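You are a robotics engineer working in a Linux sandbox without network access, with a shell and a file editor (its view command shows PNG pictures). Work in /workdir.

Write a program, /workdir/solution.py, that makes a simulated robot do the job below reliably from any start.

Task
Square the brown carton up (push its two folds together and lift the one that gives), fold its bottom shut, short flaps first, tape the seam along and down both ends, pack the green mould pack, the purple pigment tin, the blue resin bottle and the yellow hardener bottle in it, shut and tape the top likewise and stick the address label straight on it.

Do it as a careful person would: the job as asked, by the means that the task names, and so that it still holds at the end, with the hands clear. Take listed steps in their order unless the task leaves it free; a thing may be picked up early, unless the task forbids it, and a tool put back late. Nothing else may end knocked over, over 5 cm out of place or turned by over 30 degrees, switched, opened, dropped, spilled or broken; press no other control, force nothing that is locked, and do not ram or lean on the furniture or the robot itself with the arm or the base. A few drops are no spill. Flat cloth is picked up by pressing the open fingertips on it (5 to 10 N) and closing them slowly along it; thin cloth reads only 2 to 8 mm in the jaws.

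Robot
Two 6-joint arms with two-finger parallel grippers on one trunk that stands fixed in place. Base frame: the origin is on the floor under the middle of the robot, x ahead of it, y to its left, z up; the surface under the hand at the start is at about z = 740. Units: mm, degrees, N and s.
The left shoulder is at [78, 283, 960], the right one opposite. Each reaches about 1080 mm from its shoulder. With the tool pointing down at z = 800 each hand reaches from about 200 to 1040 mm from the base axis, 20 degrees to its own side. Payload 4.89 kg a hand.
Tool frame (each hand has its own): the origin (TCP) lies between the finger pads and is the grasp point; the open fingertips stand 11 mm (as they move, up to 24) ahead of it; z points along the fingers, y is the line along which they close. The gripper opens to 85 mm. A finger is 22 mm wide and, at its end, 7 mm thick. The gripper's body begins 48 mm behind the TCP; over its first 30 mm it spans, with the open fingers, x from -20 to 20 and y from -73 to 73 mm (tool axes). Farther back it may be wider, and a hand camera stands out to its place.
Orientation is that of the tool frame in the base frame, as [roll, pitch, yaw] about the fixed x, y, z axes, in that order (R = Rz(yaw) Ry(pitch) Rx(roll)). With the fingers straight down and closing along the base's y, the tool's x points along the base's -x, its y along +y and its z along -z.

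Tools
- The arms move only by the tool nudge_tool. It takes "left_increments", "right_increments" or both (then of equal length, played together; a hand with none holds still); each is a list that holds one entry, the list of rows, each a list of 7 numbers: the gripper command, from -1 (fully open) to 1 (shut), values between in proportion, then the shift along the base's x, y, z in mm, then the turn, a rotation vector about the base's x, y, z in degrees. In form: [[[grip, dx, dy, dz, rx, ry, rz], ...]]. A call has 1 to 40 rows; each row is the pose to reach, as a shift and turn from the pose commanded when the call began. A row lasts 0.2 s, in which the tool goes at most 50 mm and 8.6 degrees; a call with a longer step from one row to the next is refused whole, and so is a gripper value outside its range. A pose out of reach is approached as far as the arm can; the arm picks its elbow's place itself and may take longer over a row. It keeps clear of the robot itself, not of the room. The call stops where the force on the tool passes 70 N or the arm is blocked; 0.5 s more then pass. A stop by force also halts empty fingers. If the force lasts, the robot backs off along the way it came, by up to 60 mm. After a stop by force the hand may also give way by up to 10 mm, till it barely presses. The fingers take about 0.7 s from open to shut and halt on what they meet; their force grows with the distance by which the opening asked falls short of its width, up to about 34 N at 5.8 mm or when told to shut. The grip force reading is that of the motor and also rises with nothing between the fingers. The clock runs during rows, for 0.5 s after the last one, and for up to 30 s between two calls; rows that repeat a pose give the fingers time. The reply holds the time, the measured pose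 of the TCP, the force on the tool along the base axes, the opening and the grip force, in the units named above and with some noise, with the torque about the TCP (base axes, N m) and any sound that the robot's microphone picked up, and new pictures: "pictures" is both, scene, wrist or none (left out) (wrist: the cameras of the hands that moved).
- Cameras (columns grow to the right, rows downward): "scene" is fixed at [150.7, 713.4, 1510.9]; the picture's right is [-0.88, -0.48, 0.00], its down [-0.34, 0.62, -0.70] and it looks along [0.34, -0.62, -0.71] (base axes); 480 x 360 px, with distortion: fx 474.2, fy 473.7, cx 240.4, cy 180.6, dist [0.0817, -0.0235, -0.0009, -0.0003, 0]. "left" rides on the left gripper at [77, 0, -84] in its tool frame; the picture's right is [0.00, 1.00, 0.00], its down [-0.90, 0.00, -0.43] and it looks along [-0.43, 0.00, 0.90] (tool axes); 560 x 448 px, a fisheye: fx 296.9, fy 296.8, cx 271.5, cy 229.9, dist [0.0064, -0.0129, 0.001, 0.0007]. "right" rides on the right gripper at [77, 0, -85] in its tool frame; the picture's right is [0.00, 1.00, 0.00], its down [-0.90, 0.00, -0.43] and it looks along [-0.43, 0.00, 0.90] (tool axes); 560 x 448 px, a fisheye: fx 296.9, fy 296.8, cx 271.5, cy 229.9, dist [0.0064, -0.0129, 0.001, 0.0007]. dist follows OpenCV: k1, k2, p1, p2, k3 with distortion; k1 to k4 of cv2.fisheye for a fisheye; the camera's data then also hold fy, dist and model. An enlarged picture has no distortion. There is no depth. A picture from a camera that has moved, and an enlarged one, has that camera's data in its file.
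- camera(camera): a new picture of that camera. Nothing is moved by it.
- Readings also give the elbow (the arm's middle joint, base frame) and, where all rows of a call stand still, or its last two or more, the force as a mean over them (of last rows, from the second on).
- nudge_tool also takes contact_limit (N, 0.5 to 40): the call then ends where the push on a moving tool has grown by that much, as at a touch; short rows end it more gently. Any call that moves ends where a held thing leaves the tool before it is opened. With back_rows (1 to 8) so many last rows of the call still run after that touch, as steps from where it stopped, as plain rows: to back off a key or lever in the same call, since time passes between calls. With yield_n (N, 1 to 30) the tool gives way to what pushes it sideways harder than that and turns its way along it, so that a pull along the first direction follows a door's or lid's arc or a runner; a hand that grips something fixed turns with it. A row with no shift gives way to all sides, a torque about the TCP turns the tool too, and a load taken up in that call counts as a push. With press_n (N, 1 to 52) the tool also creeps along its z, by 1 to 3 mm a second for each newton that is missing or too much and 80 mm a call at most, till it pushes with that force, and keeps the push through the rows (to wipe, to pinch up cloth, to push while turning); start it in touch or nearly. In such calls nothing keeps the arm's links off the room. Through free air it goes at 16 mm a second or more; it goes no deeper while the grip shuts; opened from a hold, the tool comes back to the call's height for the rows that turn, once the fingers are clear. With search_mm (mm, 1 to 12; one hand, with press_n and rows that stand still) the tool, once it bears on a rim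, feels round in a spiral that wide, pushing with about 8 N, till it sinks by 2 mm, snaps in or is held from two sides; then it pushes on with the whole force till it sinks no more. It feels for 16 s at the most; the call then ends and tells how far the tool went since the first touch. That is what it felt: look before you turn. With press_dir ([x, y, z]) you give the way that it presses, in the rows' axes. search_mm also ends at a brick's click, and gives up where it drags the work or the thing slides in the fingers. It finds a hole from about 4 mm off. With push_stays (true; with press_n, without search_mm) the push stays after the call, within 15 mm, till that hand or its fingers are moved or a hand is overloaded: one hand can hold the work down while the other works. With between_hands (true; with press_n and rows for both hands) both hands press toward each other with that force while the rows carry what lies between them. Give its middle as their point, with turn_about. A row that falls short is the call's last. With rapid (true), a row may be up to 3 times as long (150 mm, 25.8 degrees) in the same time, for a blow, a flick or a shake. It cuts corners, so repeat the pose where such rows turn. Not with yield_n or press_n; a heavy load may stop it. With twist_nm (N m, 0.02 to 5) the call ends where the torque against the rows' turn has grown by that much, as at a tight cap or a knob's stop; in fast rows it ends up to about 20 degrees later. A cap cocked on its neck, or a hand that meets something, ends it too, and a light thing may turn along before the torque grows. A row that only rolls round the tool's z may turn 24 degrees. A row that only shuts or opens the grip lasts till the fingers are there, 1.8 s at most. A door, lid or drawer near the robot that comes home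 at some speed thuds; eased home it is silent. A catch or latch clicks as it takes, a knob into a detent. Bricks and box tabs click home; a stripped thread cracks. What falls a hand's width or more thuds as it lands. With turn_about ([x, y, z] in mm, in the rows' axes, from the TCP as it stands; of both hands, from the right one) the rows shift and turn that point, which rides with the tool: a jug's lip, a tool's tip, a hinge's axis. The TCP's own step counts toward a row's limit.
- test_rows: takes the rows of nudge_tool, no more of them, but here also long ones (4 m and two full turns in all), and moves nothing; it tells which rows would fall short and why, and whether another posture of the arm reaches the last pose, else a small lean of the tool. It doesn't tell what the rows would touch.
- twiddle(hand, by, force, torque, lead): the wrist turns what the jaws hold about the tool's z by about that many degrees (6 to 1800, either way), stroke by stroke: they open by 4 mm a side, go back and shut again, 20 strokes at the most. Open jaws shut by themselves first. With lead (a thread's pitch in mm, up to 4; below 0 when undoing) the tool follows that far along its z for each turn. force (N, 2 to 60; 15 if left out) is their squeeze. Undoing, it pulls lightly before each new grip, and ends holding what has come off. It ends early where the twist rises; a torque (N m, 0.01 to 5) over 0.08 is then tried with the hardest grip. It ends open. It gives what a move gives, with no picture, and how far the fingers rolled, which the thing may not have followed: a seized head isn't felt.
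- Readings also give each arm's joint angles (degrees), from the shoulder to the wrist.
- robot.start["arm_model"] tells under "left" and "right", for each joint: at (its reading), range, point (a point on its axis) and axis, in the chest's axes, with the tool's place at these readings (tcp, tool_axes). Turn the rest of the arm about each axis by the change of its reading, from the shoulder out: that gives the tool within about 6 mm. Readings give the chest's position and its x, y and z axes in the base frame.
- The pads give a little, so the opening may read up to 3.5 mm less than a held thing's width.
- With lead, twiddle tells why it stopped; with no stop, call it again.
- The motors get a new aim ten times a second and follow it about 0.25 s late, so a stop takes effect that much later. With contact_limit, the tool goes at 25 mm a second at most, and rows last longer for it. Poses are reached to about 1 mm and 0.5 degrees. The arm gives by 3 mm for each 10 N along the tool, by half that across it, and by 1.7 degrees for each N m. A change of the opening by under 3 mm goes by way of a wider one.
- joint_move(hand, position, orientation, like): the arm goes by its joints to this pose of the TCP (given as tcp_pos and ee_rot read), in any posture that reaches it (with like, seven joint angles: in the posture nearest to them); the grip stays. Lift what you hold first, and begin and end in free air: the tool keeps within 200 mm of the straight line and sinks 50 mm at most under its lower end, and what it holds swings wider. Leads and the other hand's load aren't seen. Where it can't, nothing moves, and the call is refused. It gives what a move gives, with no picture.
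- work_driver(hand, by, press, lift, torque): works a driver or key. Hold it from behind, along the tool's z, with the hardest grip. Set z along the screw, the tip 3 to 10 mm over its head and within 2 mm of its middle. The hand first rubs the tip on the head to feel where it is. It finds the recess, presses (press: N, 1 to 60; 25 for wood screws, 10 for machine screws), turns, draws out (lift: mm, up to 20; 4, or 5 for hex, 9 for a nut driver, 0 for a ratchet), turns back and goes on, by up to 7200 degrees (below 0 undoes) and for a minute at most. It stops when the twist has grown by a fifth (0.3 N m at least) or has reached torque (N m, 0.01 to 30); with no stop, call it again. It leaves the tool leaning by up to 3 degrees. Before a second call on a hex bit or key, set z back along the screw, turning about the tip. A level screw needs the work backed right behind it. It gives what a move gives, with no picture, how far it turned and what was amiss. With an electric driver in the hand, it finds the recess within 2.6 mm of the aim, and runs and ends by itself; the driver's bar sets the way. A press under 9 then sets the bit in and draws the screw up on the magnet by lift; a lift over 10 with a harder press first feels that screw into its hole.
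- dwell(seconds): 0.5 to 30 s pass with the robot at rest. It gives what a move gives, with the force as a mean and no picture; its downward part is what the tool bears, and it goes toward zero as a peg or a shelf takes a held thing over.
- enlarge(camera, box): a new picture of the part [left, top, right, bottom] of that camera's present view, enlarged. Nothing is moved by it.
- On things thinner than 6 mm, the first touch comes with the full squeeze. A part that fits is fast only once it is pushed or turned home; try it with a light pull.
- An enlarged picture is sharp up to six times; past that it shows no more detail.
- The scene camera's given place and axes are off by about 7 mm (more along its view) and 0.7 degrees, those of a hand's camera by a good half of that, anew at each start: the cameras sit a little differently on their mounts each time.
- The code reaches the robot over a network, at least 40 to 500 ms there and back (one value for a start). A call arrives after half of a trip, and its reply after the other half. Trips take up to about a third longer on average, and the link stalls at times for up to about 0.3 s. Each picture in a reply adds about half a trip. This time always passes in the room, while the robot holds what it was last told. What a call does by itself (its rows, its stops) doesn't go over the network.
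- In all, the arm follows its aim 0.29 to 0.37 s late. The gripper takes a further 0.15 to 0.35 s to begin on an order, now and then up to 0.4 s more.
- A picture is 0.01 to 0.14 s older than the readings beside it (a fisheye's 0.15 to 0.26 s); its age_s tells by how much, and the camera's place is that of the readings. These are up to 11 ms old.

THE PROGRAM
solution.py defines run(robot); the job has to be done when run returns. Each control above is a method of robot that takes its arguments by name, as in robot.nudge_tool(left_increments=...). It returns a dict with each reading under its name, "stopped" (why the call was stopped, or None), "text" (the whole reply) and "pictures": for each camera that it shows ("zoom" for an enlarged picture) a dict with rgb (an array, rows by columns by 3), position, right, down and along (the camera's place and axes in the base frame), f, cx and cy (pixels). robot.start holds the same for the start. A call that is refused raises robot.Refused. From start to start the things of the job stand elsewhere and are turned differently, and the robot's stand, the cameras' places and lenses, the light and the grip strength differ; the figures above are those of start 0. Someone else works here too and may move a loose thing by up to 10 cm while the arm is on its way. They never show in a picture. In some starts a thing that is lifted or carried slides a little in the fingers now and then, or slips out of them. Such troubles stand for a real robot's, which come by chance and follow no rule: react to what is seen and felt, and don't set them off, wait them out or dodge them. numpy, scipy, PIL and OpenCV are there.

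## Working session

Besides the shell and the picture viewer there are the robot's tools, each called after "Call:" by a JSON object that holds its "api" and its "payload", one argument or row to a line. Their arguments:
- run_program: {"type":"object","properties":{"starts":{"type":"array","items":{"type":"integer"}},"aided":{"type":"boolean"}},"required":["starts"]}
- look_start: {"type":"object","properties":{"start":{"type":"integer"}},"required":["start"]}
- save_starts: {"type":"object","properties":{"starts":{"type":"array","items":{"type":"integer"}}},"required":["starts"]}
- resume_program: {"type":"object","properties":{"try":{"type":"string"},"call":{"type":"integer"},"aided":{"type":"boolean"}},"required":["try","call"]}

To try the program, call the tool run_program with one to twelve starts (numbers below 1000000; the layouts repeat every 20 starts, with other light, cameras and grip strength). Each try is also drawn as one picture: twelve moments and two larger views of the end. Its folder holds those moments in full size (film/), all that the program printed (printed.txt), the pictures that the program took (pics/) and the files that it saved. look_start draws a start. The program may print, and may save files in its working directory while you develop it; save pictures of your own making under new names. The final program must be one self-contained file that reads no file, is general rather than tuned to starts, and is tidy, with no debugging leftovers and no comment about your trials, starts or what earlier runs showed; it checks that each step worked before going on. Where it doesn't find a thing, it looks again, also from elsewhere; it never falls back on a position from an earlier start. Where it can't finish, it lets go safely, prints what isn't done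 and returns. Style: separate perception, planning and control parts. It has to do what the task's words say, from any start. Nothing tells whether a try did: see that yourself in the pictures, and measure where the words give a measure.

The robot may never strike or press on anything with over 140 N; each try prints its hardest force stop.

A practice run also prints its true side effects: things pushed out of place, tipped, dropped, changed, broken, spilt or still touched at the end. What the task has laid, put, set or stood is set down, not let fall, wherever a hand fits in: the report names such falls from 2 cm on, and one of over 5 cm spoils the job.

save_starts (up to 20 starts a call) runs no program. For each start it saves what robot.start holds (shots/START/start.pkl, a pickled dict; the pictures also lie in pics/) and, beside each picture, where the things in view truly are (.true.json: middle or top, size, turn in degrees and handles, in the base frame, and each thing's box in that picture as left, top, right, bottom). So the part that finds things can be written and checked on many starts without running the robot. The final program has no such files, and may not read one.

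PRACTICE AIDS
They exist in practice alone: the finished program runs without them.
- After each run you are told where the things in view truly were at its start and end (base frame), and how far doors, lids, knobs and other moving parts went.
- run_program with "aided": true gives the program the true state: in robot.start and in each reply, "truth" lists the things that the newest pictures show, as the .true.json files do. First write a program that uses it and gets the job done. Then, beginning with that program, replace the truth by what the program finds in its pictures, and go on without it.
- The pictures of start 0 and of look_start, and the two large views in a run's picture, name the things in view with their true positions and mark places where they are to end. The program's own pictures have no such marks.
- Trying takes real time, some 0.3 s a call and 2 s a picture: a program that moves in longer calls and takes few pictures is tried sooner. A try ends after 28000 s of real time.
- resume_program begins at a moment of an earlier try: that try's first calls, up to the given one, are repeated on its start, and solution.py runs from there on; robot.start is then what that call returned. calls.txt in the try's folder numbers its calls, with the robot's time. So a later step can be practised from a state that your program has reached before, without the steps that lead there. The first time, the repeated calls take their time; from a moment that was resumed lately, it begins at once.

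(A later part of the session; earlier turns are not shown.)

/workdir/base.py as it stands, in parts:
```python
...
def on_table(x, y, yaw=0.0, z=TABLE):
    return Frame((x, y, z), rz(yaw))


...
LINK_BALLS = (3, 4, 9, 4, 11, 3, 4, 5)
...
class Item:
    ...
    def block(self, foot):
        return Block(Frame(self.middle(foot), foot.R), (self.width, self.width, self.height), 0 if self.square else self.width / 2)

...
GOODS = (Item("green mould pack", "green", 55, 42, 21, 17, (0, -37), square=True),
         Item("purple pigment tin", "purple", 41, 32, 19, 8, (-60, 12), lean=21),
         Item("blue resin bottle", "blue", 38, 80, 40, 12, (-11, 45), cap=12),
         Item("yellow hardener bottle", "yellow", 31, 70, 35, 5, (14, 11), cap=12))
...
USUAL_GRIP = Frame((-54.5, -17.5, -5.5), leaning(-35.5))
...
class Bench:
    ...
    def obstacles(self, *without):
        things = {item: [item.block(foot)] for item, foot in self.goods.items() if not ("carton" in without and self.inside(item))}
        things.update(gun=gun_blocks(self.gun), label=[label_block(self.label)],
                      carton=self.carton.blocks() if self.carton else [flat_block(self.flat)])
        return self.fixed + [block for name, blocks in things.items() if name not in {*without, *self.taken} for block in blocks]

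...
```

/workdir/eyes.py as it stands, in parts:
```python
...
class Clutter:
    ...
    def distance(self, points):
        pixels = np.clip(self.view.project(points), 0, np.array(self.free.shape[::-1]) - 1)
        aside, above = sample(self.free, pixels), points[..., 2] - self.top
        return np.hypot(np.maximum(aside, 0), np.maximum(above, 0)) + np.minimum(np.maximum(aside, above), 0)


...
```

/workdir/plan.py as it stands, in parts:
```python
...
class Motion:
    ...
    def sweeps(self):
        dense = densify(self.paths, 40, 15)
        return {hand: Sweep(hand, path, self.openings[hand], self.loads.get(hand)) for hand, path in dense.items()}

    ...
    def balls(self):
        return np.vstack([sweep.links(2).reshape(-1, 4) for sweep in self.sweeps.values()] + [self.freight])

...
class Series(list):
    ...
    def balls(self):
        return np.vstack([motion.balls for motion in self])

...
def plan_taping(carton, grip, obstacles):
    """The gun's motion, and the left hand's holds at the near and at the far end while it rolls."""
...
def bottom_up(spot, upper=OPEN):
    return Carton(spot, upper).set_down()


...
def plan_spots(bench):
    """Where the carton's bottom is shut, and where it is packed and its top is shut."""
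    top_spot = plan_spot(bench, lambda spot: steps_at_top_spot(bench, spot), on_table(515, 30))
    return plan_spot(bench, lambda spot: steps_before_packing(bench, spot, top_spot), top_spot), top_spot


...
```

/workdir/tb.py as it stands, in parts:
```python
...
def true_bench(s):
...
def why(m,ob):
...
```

View /workdir/v/a.png

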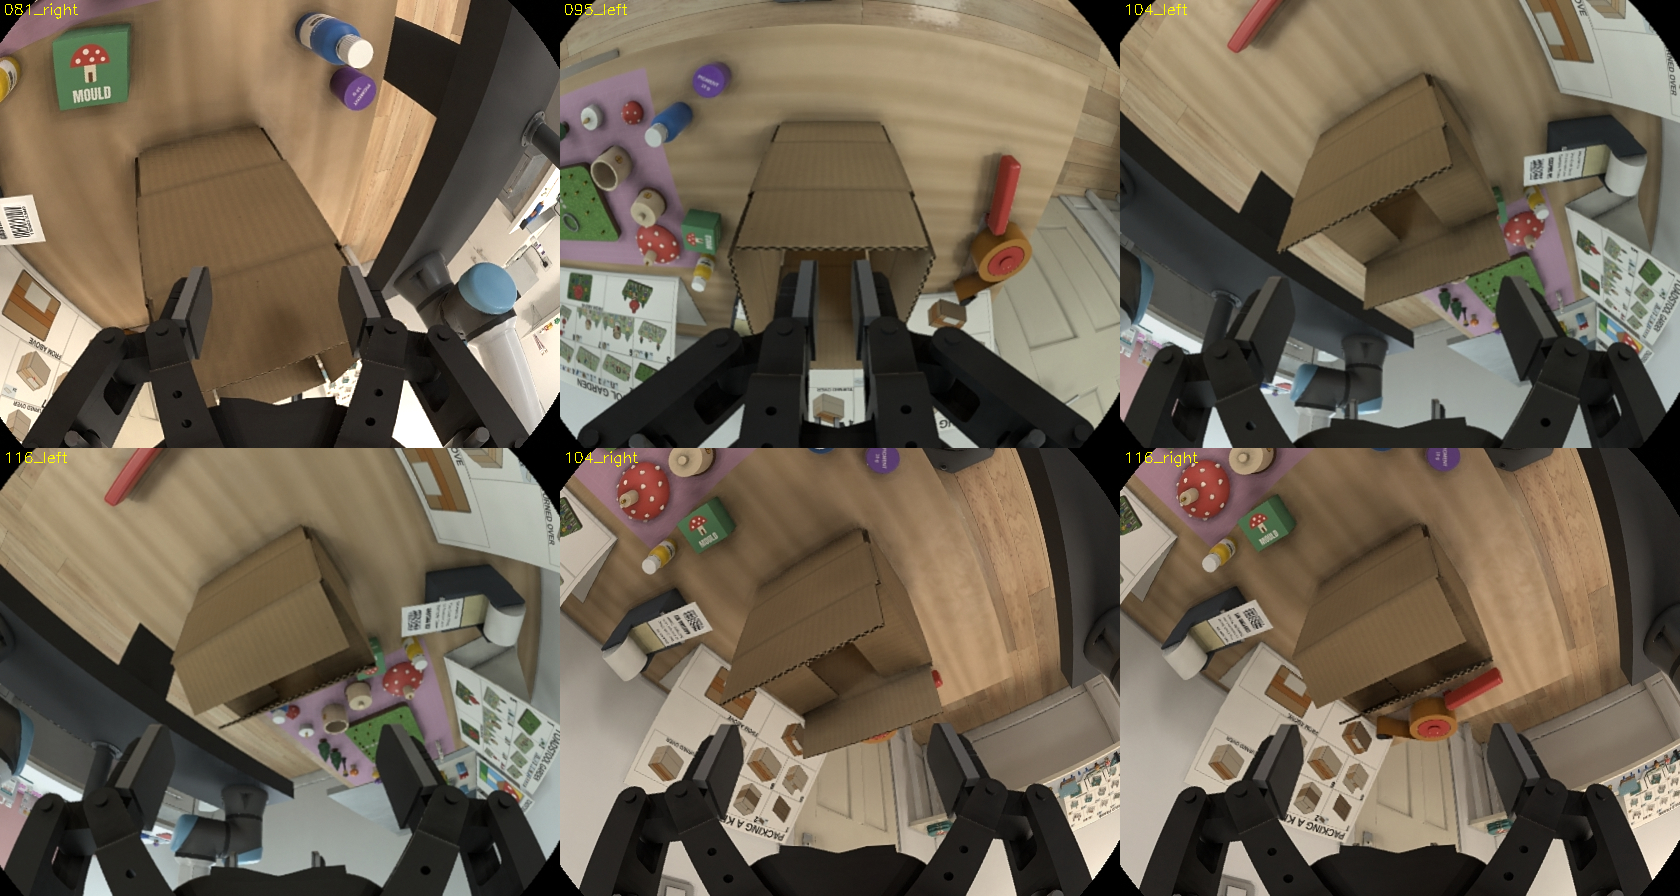

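```bash
cd /workdir && export OMP_NUM_THREADS=1 && sed -n 474,531p plan.py; cat > t1.py <<'E'
from tb import *
import cv2
ims=[]
for n in ('pics/131_left','pics/131_right','pics/192_left','film/06_324s','film/07_404s','pics/194_left'):
    im=cv2.resize(cv2.imread(f'runs/067_start118/{n}.png'),(560,448)); im=np.clip(im*(150/np.percentile(im,80)),0,255).astype(np.uint8); cv2.putText(im,n,(3,14),0,.5,(0,255,255),1); ims.append(im)
cv2.imwrite('v/a.png',np.vstack([np.hstack(ims[:3]),np.hstack(ims[3:])]))
b=true_bench(18); bs,ts=plan_spots(b); print(bs.p,ts.p)
blue=[GOODS[2].block(on_table(392,-118))]
m=plan_taping(bottom_up(bs),USUAL_GRIP,b.obstacles('carton','gun',*GOODS)+blue); print(m.margin,why(m,blue))
for h,s in m.sweeps.items():
    d=blue[0].distance(s.balls[...,:3])-s.balls[...,3]; k=np.unravel_index(d.argmin(),d.shape); print(h,k,d.shape,d.min(),s.balls[k],LINK_BALLS)
E
python3 t1.py; sed -n 112,175p runs/067_start118/calls.txt | sed 's/ s nudge_tool//' | tr '\n' ';'
```

```text
def gun_pose(carton, x, z, tilt):
    """The gun with its roller on the seam's line, ready to roll toward -x."""
    R = rz(-90) @ ry(90) @ rz(tilt)
    return carton.frame @ Frame(vec(x, 0, z) - R @ ROLLER, R)


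def tape_route(first, last):
    """Stations of the roller: x, z, the gun's tilt, the slope of the surface's normal from upright, the force.

    The gun's tilt goes from `first` at the far end to `last` at the near end."""
    wall, top = END + ROLLER_RADIUS, TOP + ROLLER_RADIUS

    def along(xs):
        return [(x, top, np.interp(x, (-80, -40, 0, 40, 88), (last, 42, 25, 10, first)), 0, np.interp(x, (-80, -20), (5.5, 9))) for x in xs]

    return dict(near=[(wall + 30, 60, first, 90, 0), (wall + 15, -2, first, 90, 0)],
                up=[(wall, z, first, 90, 4.5) for z in (-2, 10, 22, 34)],
                corner=[(wall, TOP - 6, first, 90, 4.5)] + [(END + 12 * sin(a), TOP + 12 * cos(a), first, a, 4) for a in (90, 60, 30, 0)],
                held=along((88, 72, 56, 40)), free=along((24, 8, -8, -24, -42, -60, -78)), edge=along((-92,)),
                hop=[(x, z, last, 0, 0) for x, z in ((-104, top), (-112, 58), (-116, 46), (-116, 33))],
                down=[(-wall, z, last, -90, 5) for z in (33, 24, 15, 6, -3)],
                cut=[(-wall, -3, tilt, -90, 3.5) for tilt in CUT_TILTS],
                off=[(-wall - 30, -3, 45, -90, 0), (-wall - 40, 70, 45, -90, 0)])


def holding(carton, x, pitch, yaw):
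    """The left hand's poses, with its openings, as it comes down on both long flaps and shuts them."""
    return [(carton.frame @ fingertip(vec(x, 0, z), ry(pitch) @ rz(yaw) @ DOWN, opening), opening)
            for z, opening in ((135, 85), (85, 85), (78, 70), (68, 56), (58, 44), (49, 44))]


def plan_taping(carton, grip, obstacles):
    """The gun's motion, and the left hand's holds at the near and at the far end while it rolls."""
    loads = {"right": carried(grip.inverse(), GUN_BALLS)}

    def gun(route, *stages):
        return [gun_pose(carton, *station[:3]) @ grip for stage in stages for station in route[stage][::2] + route[stage][-1:]]

    def with_hold(path, x, pitch, yaw):
        hold = holding(carton, x, pitch, yaw)
        motion = Motion({"left": 70, "right": 22}, loads, roll={"left": [hold[0][0]] + [hold[-1][0]] * len(path), "right": path[:1] + path})
        motion.hold = hold
        return motion

    def best_hold(path, x, pitches):
        return roomiest((with_hold(path, x, pitch, yaw) for yaw in (0, 180) for pitch in pitches), obstacles)

    def ending(tilt):
        route = tape_route(FAR_TILT, tilt)
        motion = best_hold(gun(route, "off", "cut", "down", "hop", "edge"), 60, (0, 10, -10))
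        motion.route = route
        return motion

    last = best_of(map(ending, NEAR_TILTS), lambda motion: motion.margin, 15)[0]
    return Series([best_hold(gun(last.route, "near", "up", "corner", "held"), -55, (-10, -20, 0)),
                   roomiest([Motion({"right": 22}, loads, roll={"right": gun(last.route, "free")})], obstacles), last])


[515.  80. 740.] [515. 130. 740.]
112 279.4;113 281.8;114 283.3;115 285.3;116 287.2;117 289.2;118 291.7;119 293.5;120 296.2;121 297.8;122 300.6;123 303.3;124 304.4;125 305.4;126 307.3;127 310.3;128 311.8;129 314.8;130 317.7;131 320.7;132 323.8;133 327.0;134 329.9;135 332.1;136 333.1;137 334.8;138 336.4;139 337.9;140 341.8;141 343.8;142 345.3;143 347.1;144 348.8;145 350.6;146 352.3;147 354.9;148 357.2;149 359.6;150 362.8;151 363.9;152 367.7;153 368.7;154 370.7;155 374.0;156 376.2;157 378.0;158 383.1;159 384.0;160 386.3;161 387.2;162 390.1;163 391.1;164 393.0;165 394.9;166 396.5;167 401.4;168 403.1;169 404.2;170 405.6;171 408.0;172 408.9;173 413.2;174 414.2;175 416.0;Traceback (most recent call last):
  File "/workdir/t1.py", line 9, in <module>
    m=plan_taping(bottom_up(bs),USUAL_GRIP,b.obstacles('carton','gun',*GOODS)+blue); print(m.margin,why(m,blue))
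                                                                                                    ~~~^^^^^^^^
  File "/workdir/tb.py", line 26, in why
    for h,s in m.sweeps.items():
               ^^^^^^^^
AttributeError: 'Series' object has no attribute 'sweeps'
```

View /workdir/v/a.png

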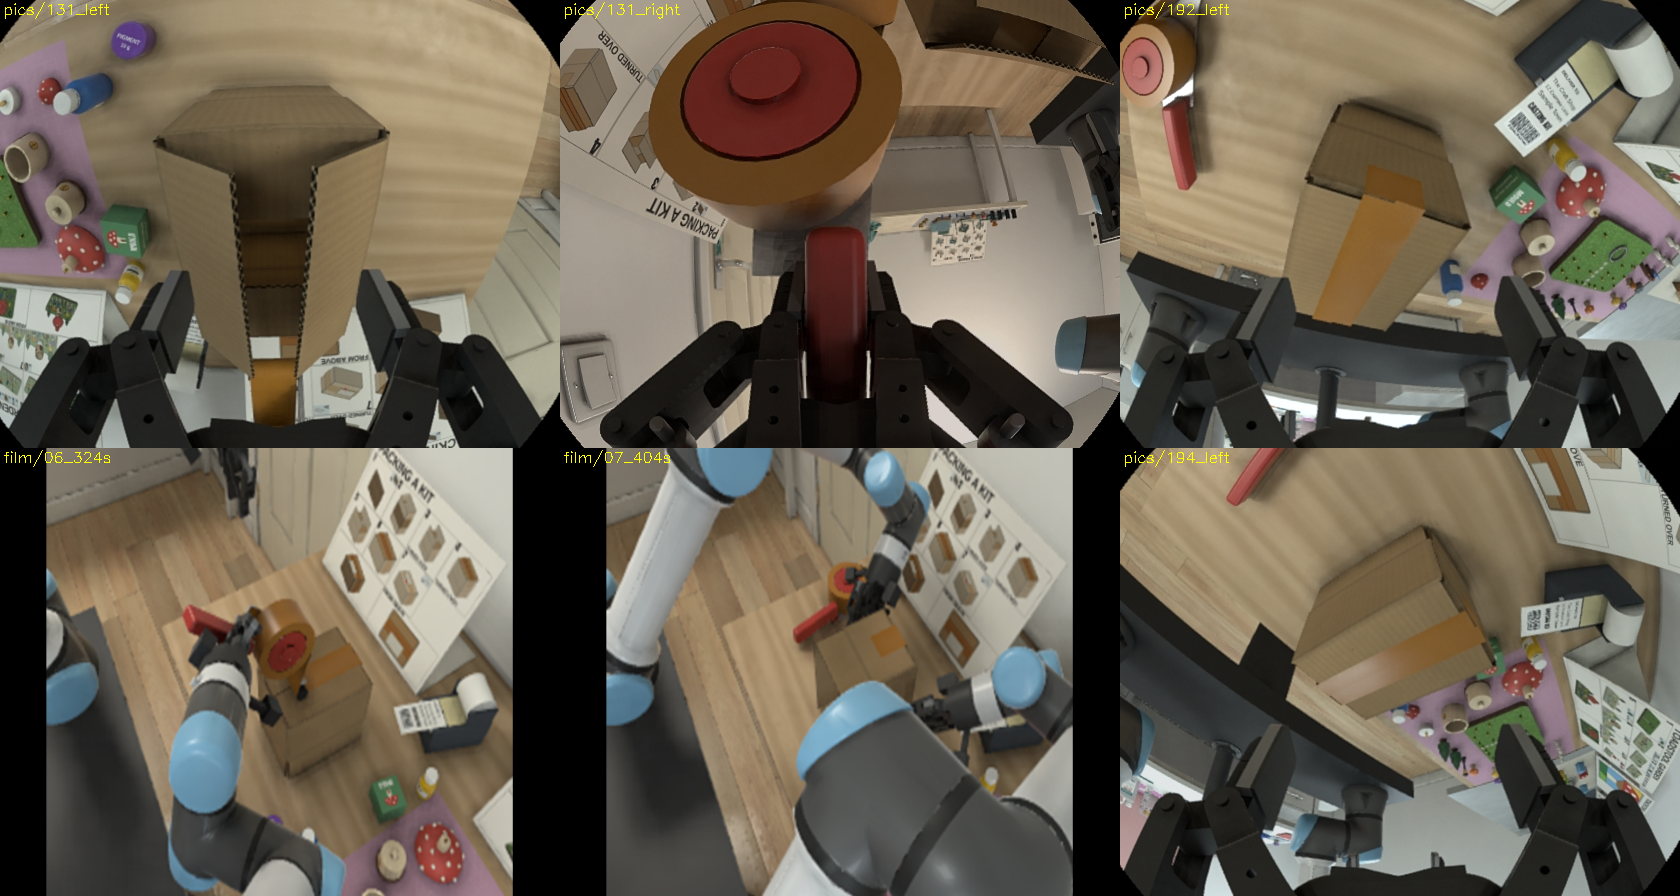

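```bash
cd /workdir && python3 - <<'E'
import glob,cv2,numpy as np
fs=[f for f in sorted(glob.glob('/workdir/runs/067_start118/pics/*_[lr]*.png')) if 260<int(f.split('/')[-1][:3])<289]
ims=[]
for f in fs:
    im=cv2.resize(cv2.imread(f),(336,269),interpolation=cv2.INTER_AREA); im=np.clip(im*(150/np.percentile(im,80)),0,255).astype(np.uint8); cv2.putText(im,f.split('/')[-1][:5],(3,14),0,.5,(0,255,255),1); ims.append(im)
while len(ims)%4: ims.append(ims[0]*0)
cv2.imwrite('/workdir/v/a.png',np.vstack([np.hstack(ims[i:i+4]) for i in range(0,len(ims),4)]))
E
```

```text
(no output)
```

View /workdir/v/a.png

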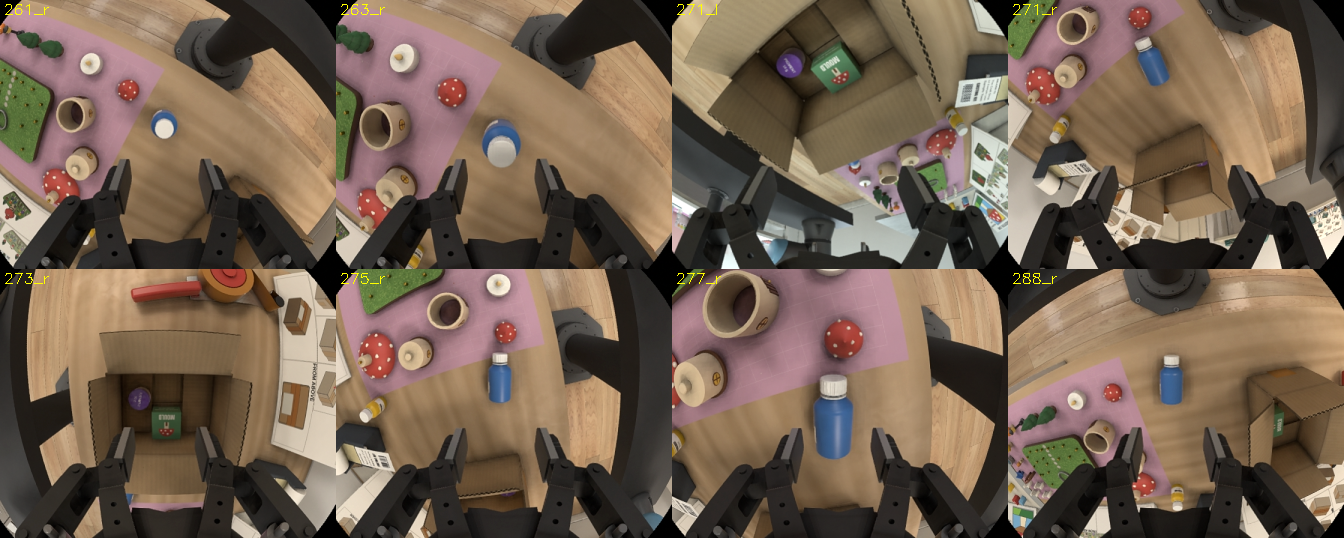

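Call:
{"api": "run_program", "payload": {
  "starts": [140,144,148,149]
}}

```text
start 140: the program ran to its end; ended at 1047 s after 411 calls; force stops 0; side effects: none; picture: runs/068_start140/film.png
truly, at the start (base frame, mm): brown carton middle [426.0, 125.0, 742.0], turned -96.0 degrees; green mould pack middle [290.0, -169.0, 761.0], turned -87.0 degrees; brown carton inside top [381.0, 129.0, 808.0], turned -96.0 degrees; purple pigment tin middle [265.0, -101.0, 756.0], turned 173.0 degrees; blue resin bottle middle [419.0, -162.0, 780.0], turned -58.0 degrees; yellow hardener bottle middle [590.0, -5.0, 775.0], turned -137.0 degrees; address label middle [568.0, -120.0, 815.0], turned -90.0 degrees; label feeder middle [648.0, -119.0, 808.0], turned -90.0 degrees; red tape gun middle [464.0, 329.0, 769.0], turned -2.0 degrees; red cottage roof middle [532.0, -288.0, 771.0], turned -90.0 degrees; carton leaflet middle [737.0, 196.0, 873.0], turned -88.0 degrees; upper cottage storey middle [435.0, -258.0, 767.0], turned -110.0 degrees; brown carton left top flap middle [508.0, 147.0, 748.0], turned to 0.0 degrees (shut 90.0, open 0.0); brown carton left wall middle [429.0, 155.0, 748.0], turned to 2.0 degrees (shut 90.0, open 0.0); brown carton front top flap middle [509.0, 117.0, 742.0], turned to 0.0 degrees (shut 90.0, open 0.0); garden leaflet middle [726.0, -488.0, 873.0], turned -90.0 degrees
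truly, at the end (base frame, mm): brown carton middle [461.0, 133.0, 792.0], turned -1.0 degrees; address label middle [461.0, 33.0, 845.0], turned -90.0 degrees; brown carton front top flap middle [461.0, 100.0, 843.0], turned to 90.4 degrees (shut 90.0, open 0.0); brown carton back top flap middle [466.0, 33.0, 843.0], turned to 90.3 degrees (shut 90.0, open 0.0); brown carton right top flap middle [527.0, 64.0, 837.0], turned to 93.3 degrees (shut 90.0, open 0.0); brown carton left top flap middle [400.0, 69.0, 837.0], turned to 92.9 degrees (shut 90.0, open 0.0); brown carton back wall middle [466.0, -1.0, 792.0], turned to 93.0 degrees (shut 90.0, open 0.0); brown carton right wall middle [560.0, 65.0, 792.0], turned to 87.0 degrees (shut 90.0, open 0.0); brown carton left wall middle [367.0, 68.0, 792.0], turned to 87.0 degrees (shut 90.0, open 0.0); carton leaflet middle [737.0, 196.0, 873.0], turned -88.0 degrees; red tape gun middle [467.0, 329.0, 769.0], turned -2.0 degrees; upper cottage storey middle [435.0, -258.0, 767.0], turned -110.0 degrees; light switch rocker middle [886.0, 150.0, 1193.0], turned to 7.0 degrees (shut -7.0, open 7.0); red turret top middle [282.0, -243.0, 754.0], turned -90.0 degrees; label feeder middle [648.0, -119.0, 808.0], turned -90.0 degrees; lower cottage storey middle [357.0, -303.0, 763.0], turned -75.0 degrees
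truly, parts that move: brown carton left top flap turns from 90 (shut) to 0 (open) degrees: 0 at the start, 0 to 154.1 on the way, 92.9 at the end; brown carton left wall turns from 90 (shut) to 0 (open) degrees: 2 at the start, 2 to 134.7 on the way, 87 at the end; brown carton front top flap turns from 90 (shut) to 0 (open) degrees: 0 at the start, -112.8 to 90.5 on the way, 90.4 at the end; brown carton left bottom flap turns from 90 (shut) to 0 (open) degrees: 0 at the start, 0 to 154 on the way, 89.6 at the end; light switch rocker turns from -7 (shut) to 7 (open) degrees: 7 at the start, 7 to 7 on the way, 7 at the end; brown carton back top flap turns from 90 (shut) to 0 (open) degrees: 0 at the start, -105.2 to 90.5 on the way, 90.3 at the end; brown carton back wall turns from 90 (shut) to 0 (open) degrees: 178 at the start, 45.3 to 178 on the way, 93 at the end; brown carton back bottom flap turns from 90 (shut) to 0 (open) degrees: 0 at the start, -0.3 to 90.5 on the way, 90 at the end

start 144: the program ran to its end; ended at 972 s after 403 calls; force stops 0; side effects: none; picture: runs/068_start144/film.png
truly, at the start (base frame, mm): brown carton middle [441.0, 20.0, 742.0], turned -106.0 degrees; green mould pack middle [390.0, -250.0, 761.0], turned -125.0 degrees; brown carton inside top [398.0, 32.0, 808.0], turned -106.0 degrees; purple pigment tin middle [282.0, -272.0, 756.0], turned 17.0 degrees; blue resin bottle middle [349.0, -330.0, 780.0], turned 19.0 degrees; yellow hardener bottle middle [552.0, -232.0, 775.0], turned -113.0 degrees; address label middle [615.0, -259.0, 815.0], turned -101.0 degrees; carton leaflet middle [726.0, 38.0, 873.0], turned -93.0 degrees; red cottage roof middle [532.0, -388.0, 771.0], turned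 -90.0 degrees; label feeder middle [694.0, -274.0, 808.0], turned -101.0 degrees; upper cottage storey middle [435.0, -358.0, 767.0], turned -110.0 degrees; red tape gun middle [445.0, 231.0, 769.0], turned -4.0 degrees; brown carton left top flap middle [526.0, 28.0, 748.0], turned to 0.0 degrees (shut 90.0, open 0.0); lower cottage storey middle [357.0, -403.0, 763.0], turned -75.0 degrees; brown carton front top flap middle [522.0, -2.0, 742.0], turned to 0.0 degrees (shut 90.0, open 0.0); brown carton left wall middle [449.0, 49.0, 748.0], turned to 2.0 degrees (shut 90.0, open 0.0)
truly, at the end (base frame, mm): brown carton middle [439.0, 114.0, 792.0], turned 1.0 degrees; address label middle [444.0, 15.0, 845.0], turned -89.0 degrees; brown carton front top flap middle [440.0, 81.0, 843.0], turned to 90.4 degrees (shut 90.0, open 0.0); brown carton back top flap middle [446.0, 13.0, 843.0], turned to 90.3 degrees (shut 90.0, open 0.0); brown carton left top flap middle [379.0, 47.0, 838.0], turned to 92.6 degrees (shut 90.0, open 0.0); brown carton right top flap middle [507.0, 47.0, 837.0], turned to 93.0 degrees (shut 90.0, open 0.0); brown carton back wall middle [447.0, -20.0, 792.0], turned to 92.4 degrees (shut 90.0, open 0.0); brown carton right wall middle [540.0, 49.0, 792.0], turned to 87.6 degrees (shut 90.0, open 0.0); brown carton left wall middle [346.0, 45.0, 792.0], turned to 87.6 degrees (shut 90.0, open 0.0); red tape gun middle [449.0, 232.0, 769.0], turned -4.0 degrees; carton leaflet middle [726.0, 38.0, 873.0], turned -93.0 degrees; light switch rocker middle [885.0, 50.0, 1193.0], turned to 7.0 degrees (shut -7.0, open 7.0); upper cottage storey middle [435.0, -358.0, 767.0], turned -110.0 degrees; red turret top middle [282.0, -343.0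, 754.0], turned -90.0 degrees
truly, parts that move: brown carton left top flap turns from 90 (shut) to 0 (open) degrees: 0 at the start, 0 to 153.8 on the way, 92.6 at the end; brown carton front top flap turns from 90 (shut) to 0 (open) degrees: 0 at the start, -105.9 to 90.5 on the way, 90.4 at the end; brown carton left wall turns from 90 (shut) to 0 (open) degrees: 2 at the start, 2 to 134.9 on the way, 87.6 at the end; brown carton right top flap turns from 90 (shut) to 0 (open) degrees: -0 at the start, -0 to 154.5 on the way, 93 at the end; brown carton right wall turns from 90 (shut) to 0 (open) degrees: 2 at the start, 2 to 134.9 on the way, 87.6 at the end; brown carton back top flap turns from 90 (shut) to 0 (open) degrees: 0 at the start, -111.2 to 90.5 on the way, 90.3 at the end; brown carton back wall turns from 90 (shut) to 0 (open) degrees: 178 at the start, 45.1 to 178 on the way, 92.4 at the end; brown carton right bottom flap turns from 90 (shut) to 0 (open) degrees: -0 at the start, -0 to 156.6 on the way, 91.8 at the end

start 148: the program ran to its end; ended at 870 s after 396 calls; force stops 0; side effects: none; picture: runs/068_start148/film.png
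truly, at the start (base frame, mm): brown carton middle [442.0, 194.0, 742.0], turned -93.0 degrees; green mould pack middle [293.0, -125.0, 761.0], turned -169.0 degrees; brown carton inside top [397.0, 196.0, 808.0], turned -93.0 degrees; purple pigment tin middle [514.0, -128.0, 756.0], turned 120.0 degrees; blue resin bottle middle [622.0, 98.0, 780.0], turned -92.0 degrees; yellow hardener bottle middle [593.0, 40.0, 775.0], turned -61.0 degrees; address label middle [602.0, -93.0, 815.0], turned -90.0 degrees; label feeder middle [682.0, -93.0, 808.0], turned -90.0 degrees; upper cottage storey middle [485.0, -208.0, 767.0], turned -110.0 degrees; red cottage roof middle [582.0, -238.0, 771.0], turned -90.0 degrees; brown carton right top flap middle [514.0, 30.0, 744.0], turned to -0.0 degrees (shut 90.0, open 0.0); brown carton back top flap middle [519.0, 60.0, 750.0], turned to 0.0 degrees (shut 90.0, open 0.0); lower cottage storey middle [407.0, -253.0, 763.0], turned -75.0 degrees; brown carton right wall middle [434.0, 34.0, 744.0], turned to 2.0 degrees (shut 90.0, open 0.0); brown carton back wall middle [435.0, 64.0, 750.0], turned to 178.0 degrees (shut 90.0, open 0.0); carton leaflet middle [811.0, 231.0, 873.0], turned -92.0 degrees
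truly, at the end (base frame, mm): brown carton middle [490.0, 120.0, 792.0], turned 0.0 degrees; address label middle [491.0, 21.0, 845.0], turned -90.0 degrees; brown carton front top flap middle [490.0, 86.0, 843.0], turned to 90.4 degrees (shut 90.0, open 0.0); brown carton back top flap middle [493.0, 19.0, 843.0], turned to 90.5 degrees (shut 90.0, open 0.0); brown carton right top flap middle [555.0, 51.0, 837.0], turned to 93.5 degrees (shut 90.0, open 0.0); brown carton left top flap middle [428.0, 54.0, 838.0], turned to 92.8 degrees (shut 90.0, open 0.0); brown carton back wall middle [493.0, -14.0, 792.0], turned to 91.9 degrees (shut 90.0, open 0.0); brown carton right wall middle [588.0, 52.0, 792.0], turned to 88.1 degrees (shut 90.0, open 0.0); brown carton left wall middle [394.0, 53.0, 792.0], turned to 88.1 degrees (shut 90.0, open 0.0); upper cottage storey middle [485.0, -208.0, 767.0], turned -110.0 degrees; carton leaflet middle [811.0, 231.0, 873.0], turned -92.0 degrees; red turret top middle [332.0, -193.0, 754.0], turned -90.0 degrees; lower cottage storey middle [407.0, -253.0, 763.0], turned -75.0 degrees; red tape gun middle [459.0, 394.0, 769.0], turned 3.0 degrees; label feeder middle [682.0, -93.0, 808.0], turned -90.0 degrees; battery tea light middle [322.0, -273.0, 757.0], turned -90.0 degrees
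truly, parts that move: brown carton right top flap turns from 90 (shut) to 0 (open) degrees: -0 at the start, -0 to 155.2 on the way, 93.5 at the end; brown carton back top flap turns from 90 (shut) to 0 (open) degrees: 0 at the start, -109.5 to 90.5 on the way, 90.5 at the end; brown carton right wall turns from 90 (shut) to 0 (open) degrees: 2 at the start, 2 to 90 on the way, 88.1 at the end; brown carton back wall turns from 90 (shut) to 0 (open) degrees: 178 at the start, 45.1 to 178 on the way, 91.9 at the end; brown carton left top flap turns from 90 (shut) to 0 (open) degrees: 0 at the start, 0 to 153.9 on the way, 92.8 at the end; brown carton left wall turns from 90 (shut) to 0 (open) degrees: 2 at the start, 2 to 134.9 on the way, 88.1 at the end; brown carton left bottom flap turns from 90 (shut) to 0 (open) degrees: 0 at the start, 0 to 148.4 on the way, 89.6 at the end; brown carton front bottom flap turns from 90 (shut) to 0 (open) degrees: 0 at the start, -1.4 to 90.5 on the way, 90 at the end

start 149: the program ran to its end; ended at 921 s after 402 calls; force stops 0; side effects: none; picture: runs/068_start149/film.png
truly, at the start (base frame, mm): brown carton middle [401.0, 133.0, 742.0], turned -125.0 degrees; green mould pack middle [342.0, -155.0, 761.0], turned 23.0 degrees; brown carton inside top [364.0, 159.0, 808.0], turned -125.0 degrees; purple pigment tin middle [227.0, -192.0, 756.0], turned -87.0 degrees; blue resin bottle middle [565.0, 61.0, 780.0], turned 60.0 degrees; yellow hardener bottle middle [471.0, -91.0, 775.0], turned -114.0 degrees; address label middle [561.0, -178.0, 815.0], turned -77.0 degrees; label feeder middle [639.0, -160.0, 808.0], turned -77.0 degrees; carton leaflet middle [744.0, 185.0, 873.0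], turned -81.0 degrees; red tape gun middle [411.0, 333.0, 769.0], turned 0.0 degrees; red cottage roof middle [532.0, -288.0, 771.0], turned -90.0 degrees; upper cottage storey middle [435.0, -258.0, 767.0], turned -110.0 degrees; door lever middle [922.0, 611.0, 1021.0], turned to -0.0 degrees (shut 0.0, open 40.0); garden leaflet middle [726.0, -488.0, 873.0], turned -90.0 degrees; light switch rocker middle [886.0, 150.0, 1193.0], turned to 7.0 degrees (shut -7.0, open 7.0); brown carton left wall middle [418.0, 158.0, 748.0], turned to 2.0 degrees (shut 90.0, open 0.0)
truly, at the end (base frame, mm): brown carton middle [462.0, 144.0, 792.0], turned 0.0 degrees; address label middle [461.0, 46.0, 845.0], turned -88.0 degrees; brown carton front top flap middle [463.0, 111.0, 843.0], turned to 90.5 degrees (shut 90.0, open 0.0); brown carton back top flap middle [463.0, 44.0, 843.0], turned to 90.6 degrees (shut 90.0, open 0.0); brown carton right top flap middle [527.0, 77.0, 837.0], turned to 93.8 degrees (shut 90.0, open 0.0); brown carton left top flap middle [399.0, 77.0, 838.0], turned to 92.8 degrees (shut 90.0, open 0.0); brown carton back wall middle [463.0, 10.0, 792.0], turned to 90.4 degrees (shut 90.0, open 0.0); brown carton right wall middle [560.0, 77.0, 792.0], turned to 89.6 degrees (shut 90.0, open 0.0); brown carton left wall middle [366.0, 77.0, 792.0], turned to 89.6 degrees (shut 90.0, open 0.0); carton leaflet middle [744.0, 185.0, 873.0], turned -81.0 degrees; red tape gun middle [410.0, 332.0, 769.0], turned 0.0 degrees; light switch rocker middle [886.0, 150.0, 1193.0], turned to 7.0 degrees (shut -7.0, open 7.0); upper cottage storey middle [435.0, -258.0, 767.0], turned -110.0 degrees; red turret top middle [282.0, -243.0, 754.0], turned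 -90.0 degrees; label feeder middle [639.0, -160.0, 808.0], turned -77.0 degrees; lower cottage storey middle [357.0, -303.0, 763.0], turned -75.0 degrees
truly, parts that move: door lever turns from 0 (shut) to 40 (open) degrees: -0 at the start, -0 to -0 on the way, -0 at the end; light switch rocker turns from -7 (shut) to 7 (open) degrees: 7 at the start, 7 to 7 on the way, 7 at the end; brown carton left wall turns from 90 (shut) to 0 (open) degrees: 2 at the start, 2 to 134.7 on the way, 89.6 at the end; brown carton left bottom flap turns from 90 (shut) to 0 (open) degrees: 0 at the start, 0 to 156.7 on the way, 89.6 at the end; brown carton front bottom flap turns from 90 (shut) to 0 (open) degrees: 0 at the start, -1.1 to 90.8 on the way, 90 at the end; brown carton left top flap turns from 90 (shut) to 0 (open) degrees: 0 at the start, 0 to 153.9 on the way, 92.8 at the end; brown carton back top flap turns from 90 (shut) to 0 (open) degrees: 0 at the start, -108.8 to 90.6 on the way, 90.6 at the end; brown carton front top flap turns from 90 (shut) to 0 (open) degrees: 0 at the start, -108.3 to 90.6 on the way, 90.5 at the end
```

```bash
cd /workdir && for d in runs/068_*; do echo "$d: $(cat $d/printed.txt)"; done; python3 proof.py 068
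```

```text
runs/068_start140: 
runs/068_start144: 
runs/068_start148: 
runs/068_start149: 
```

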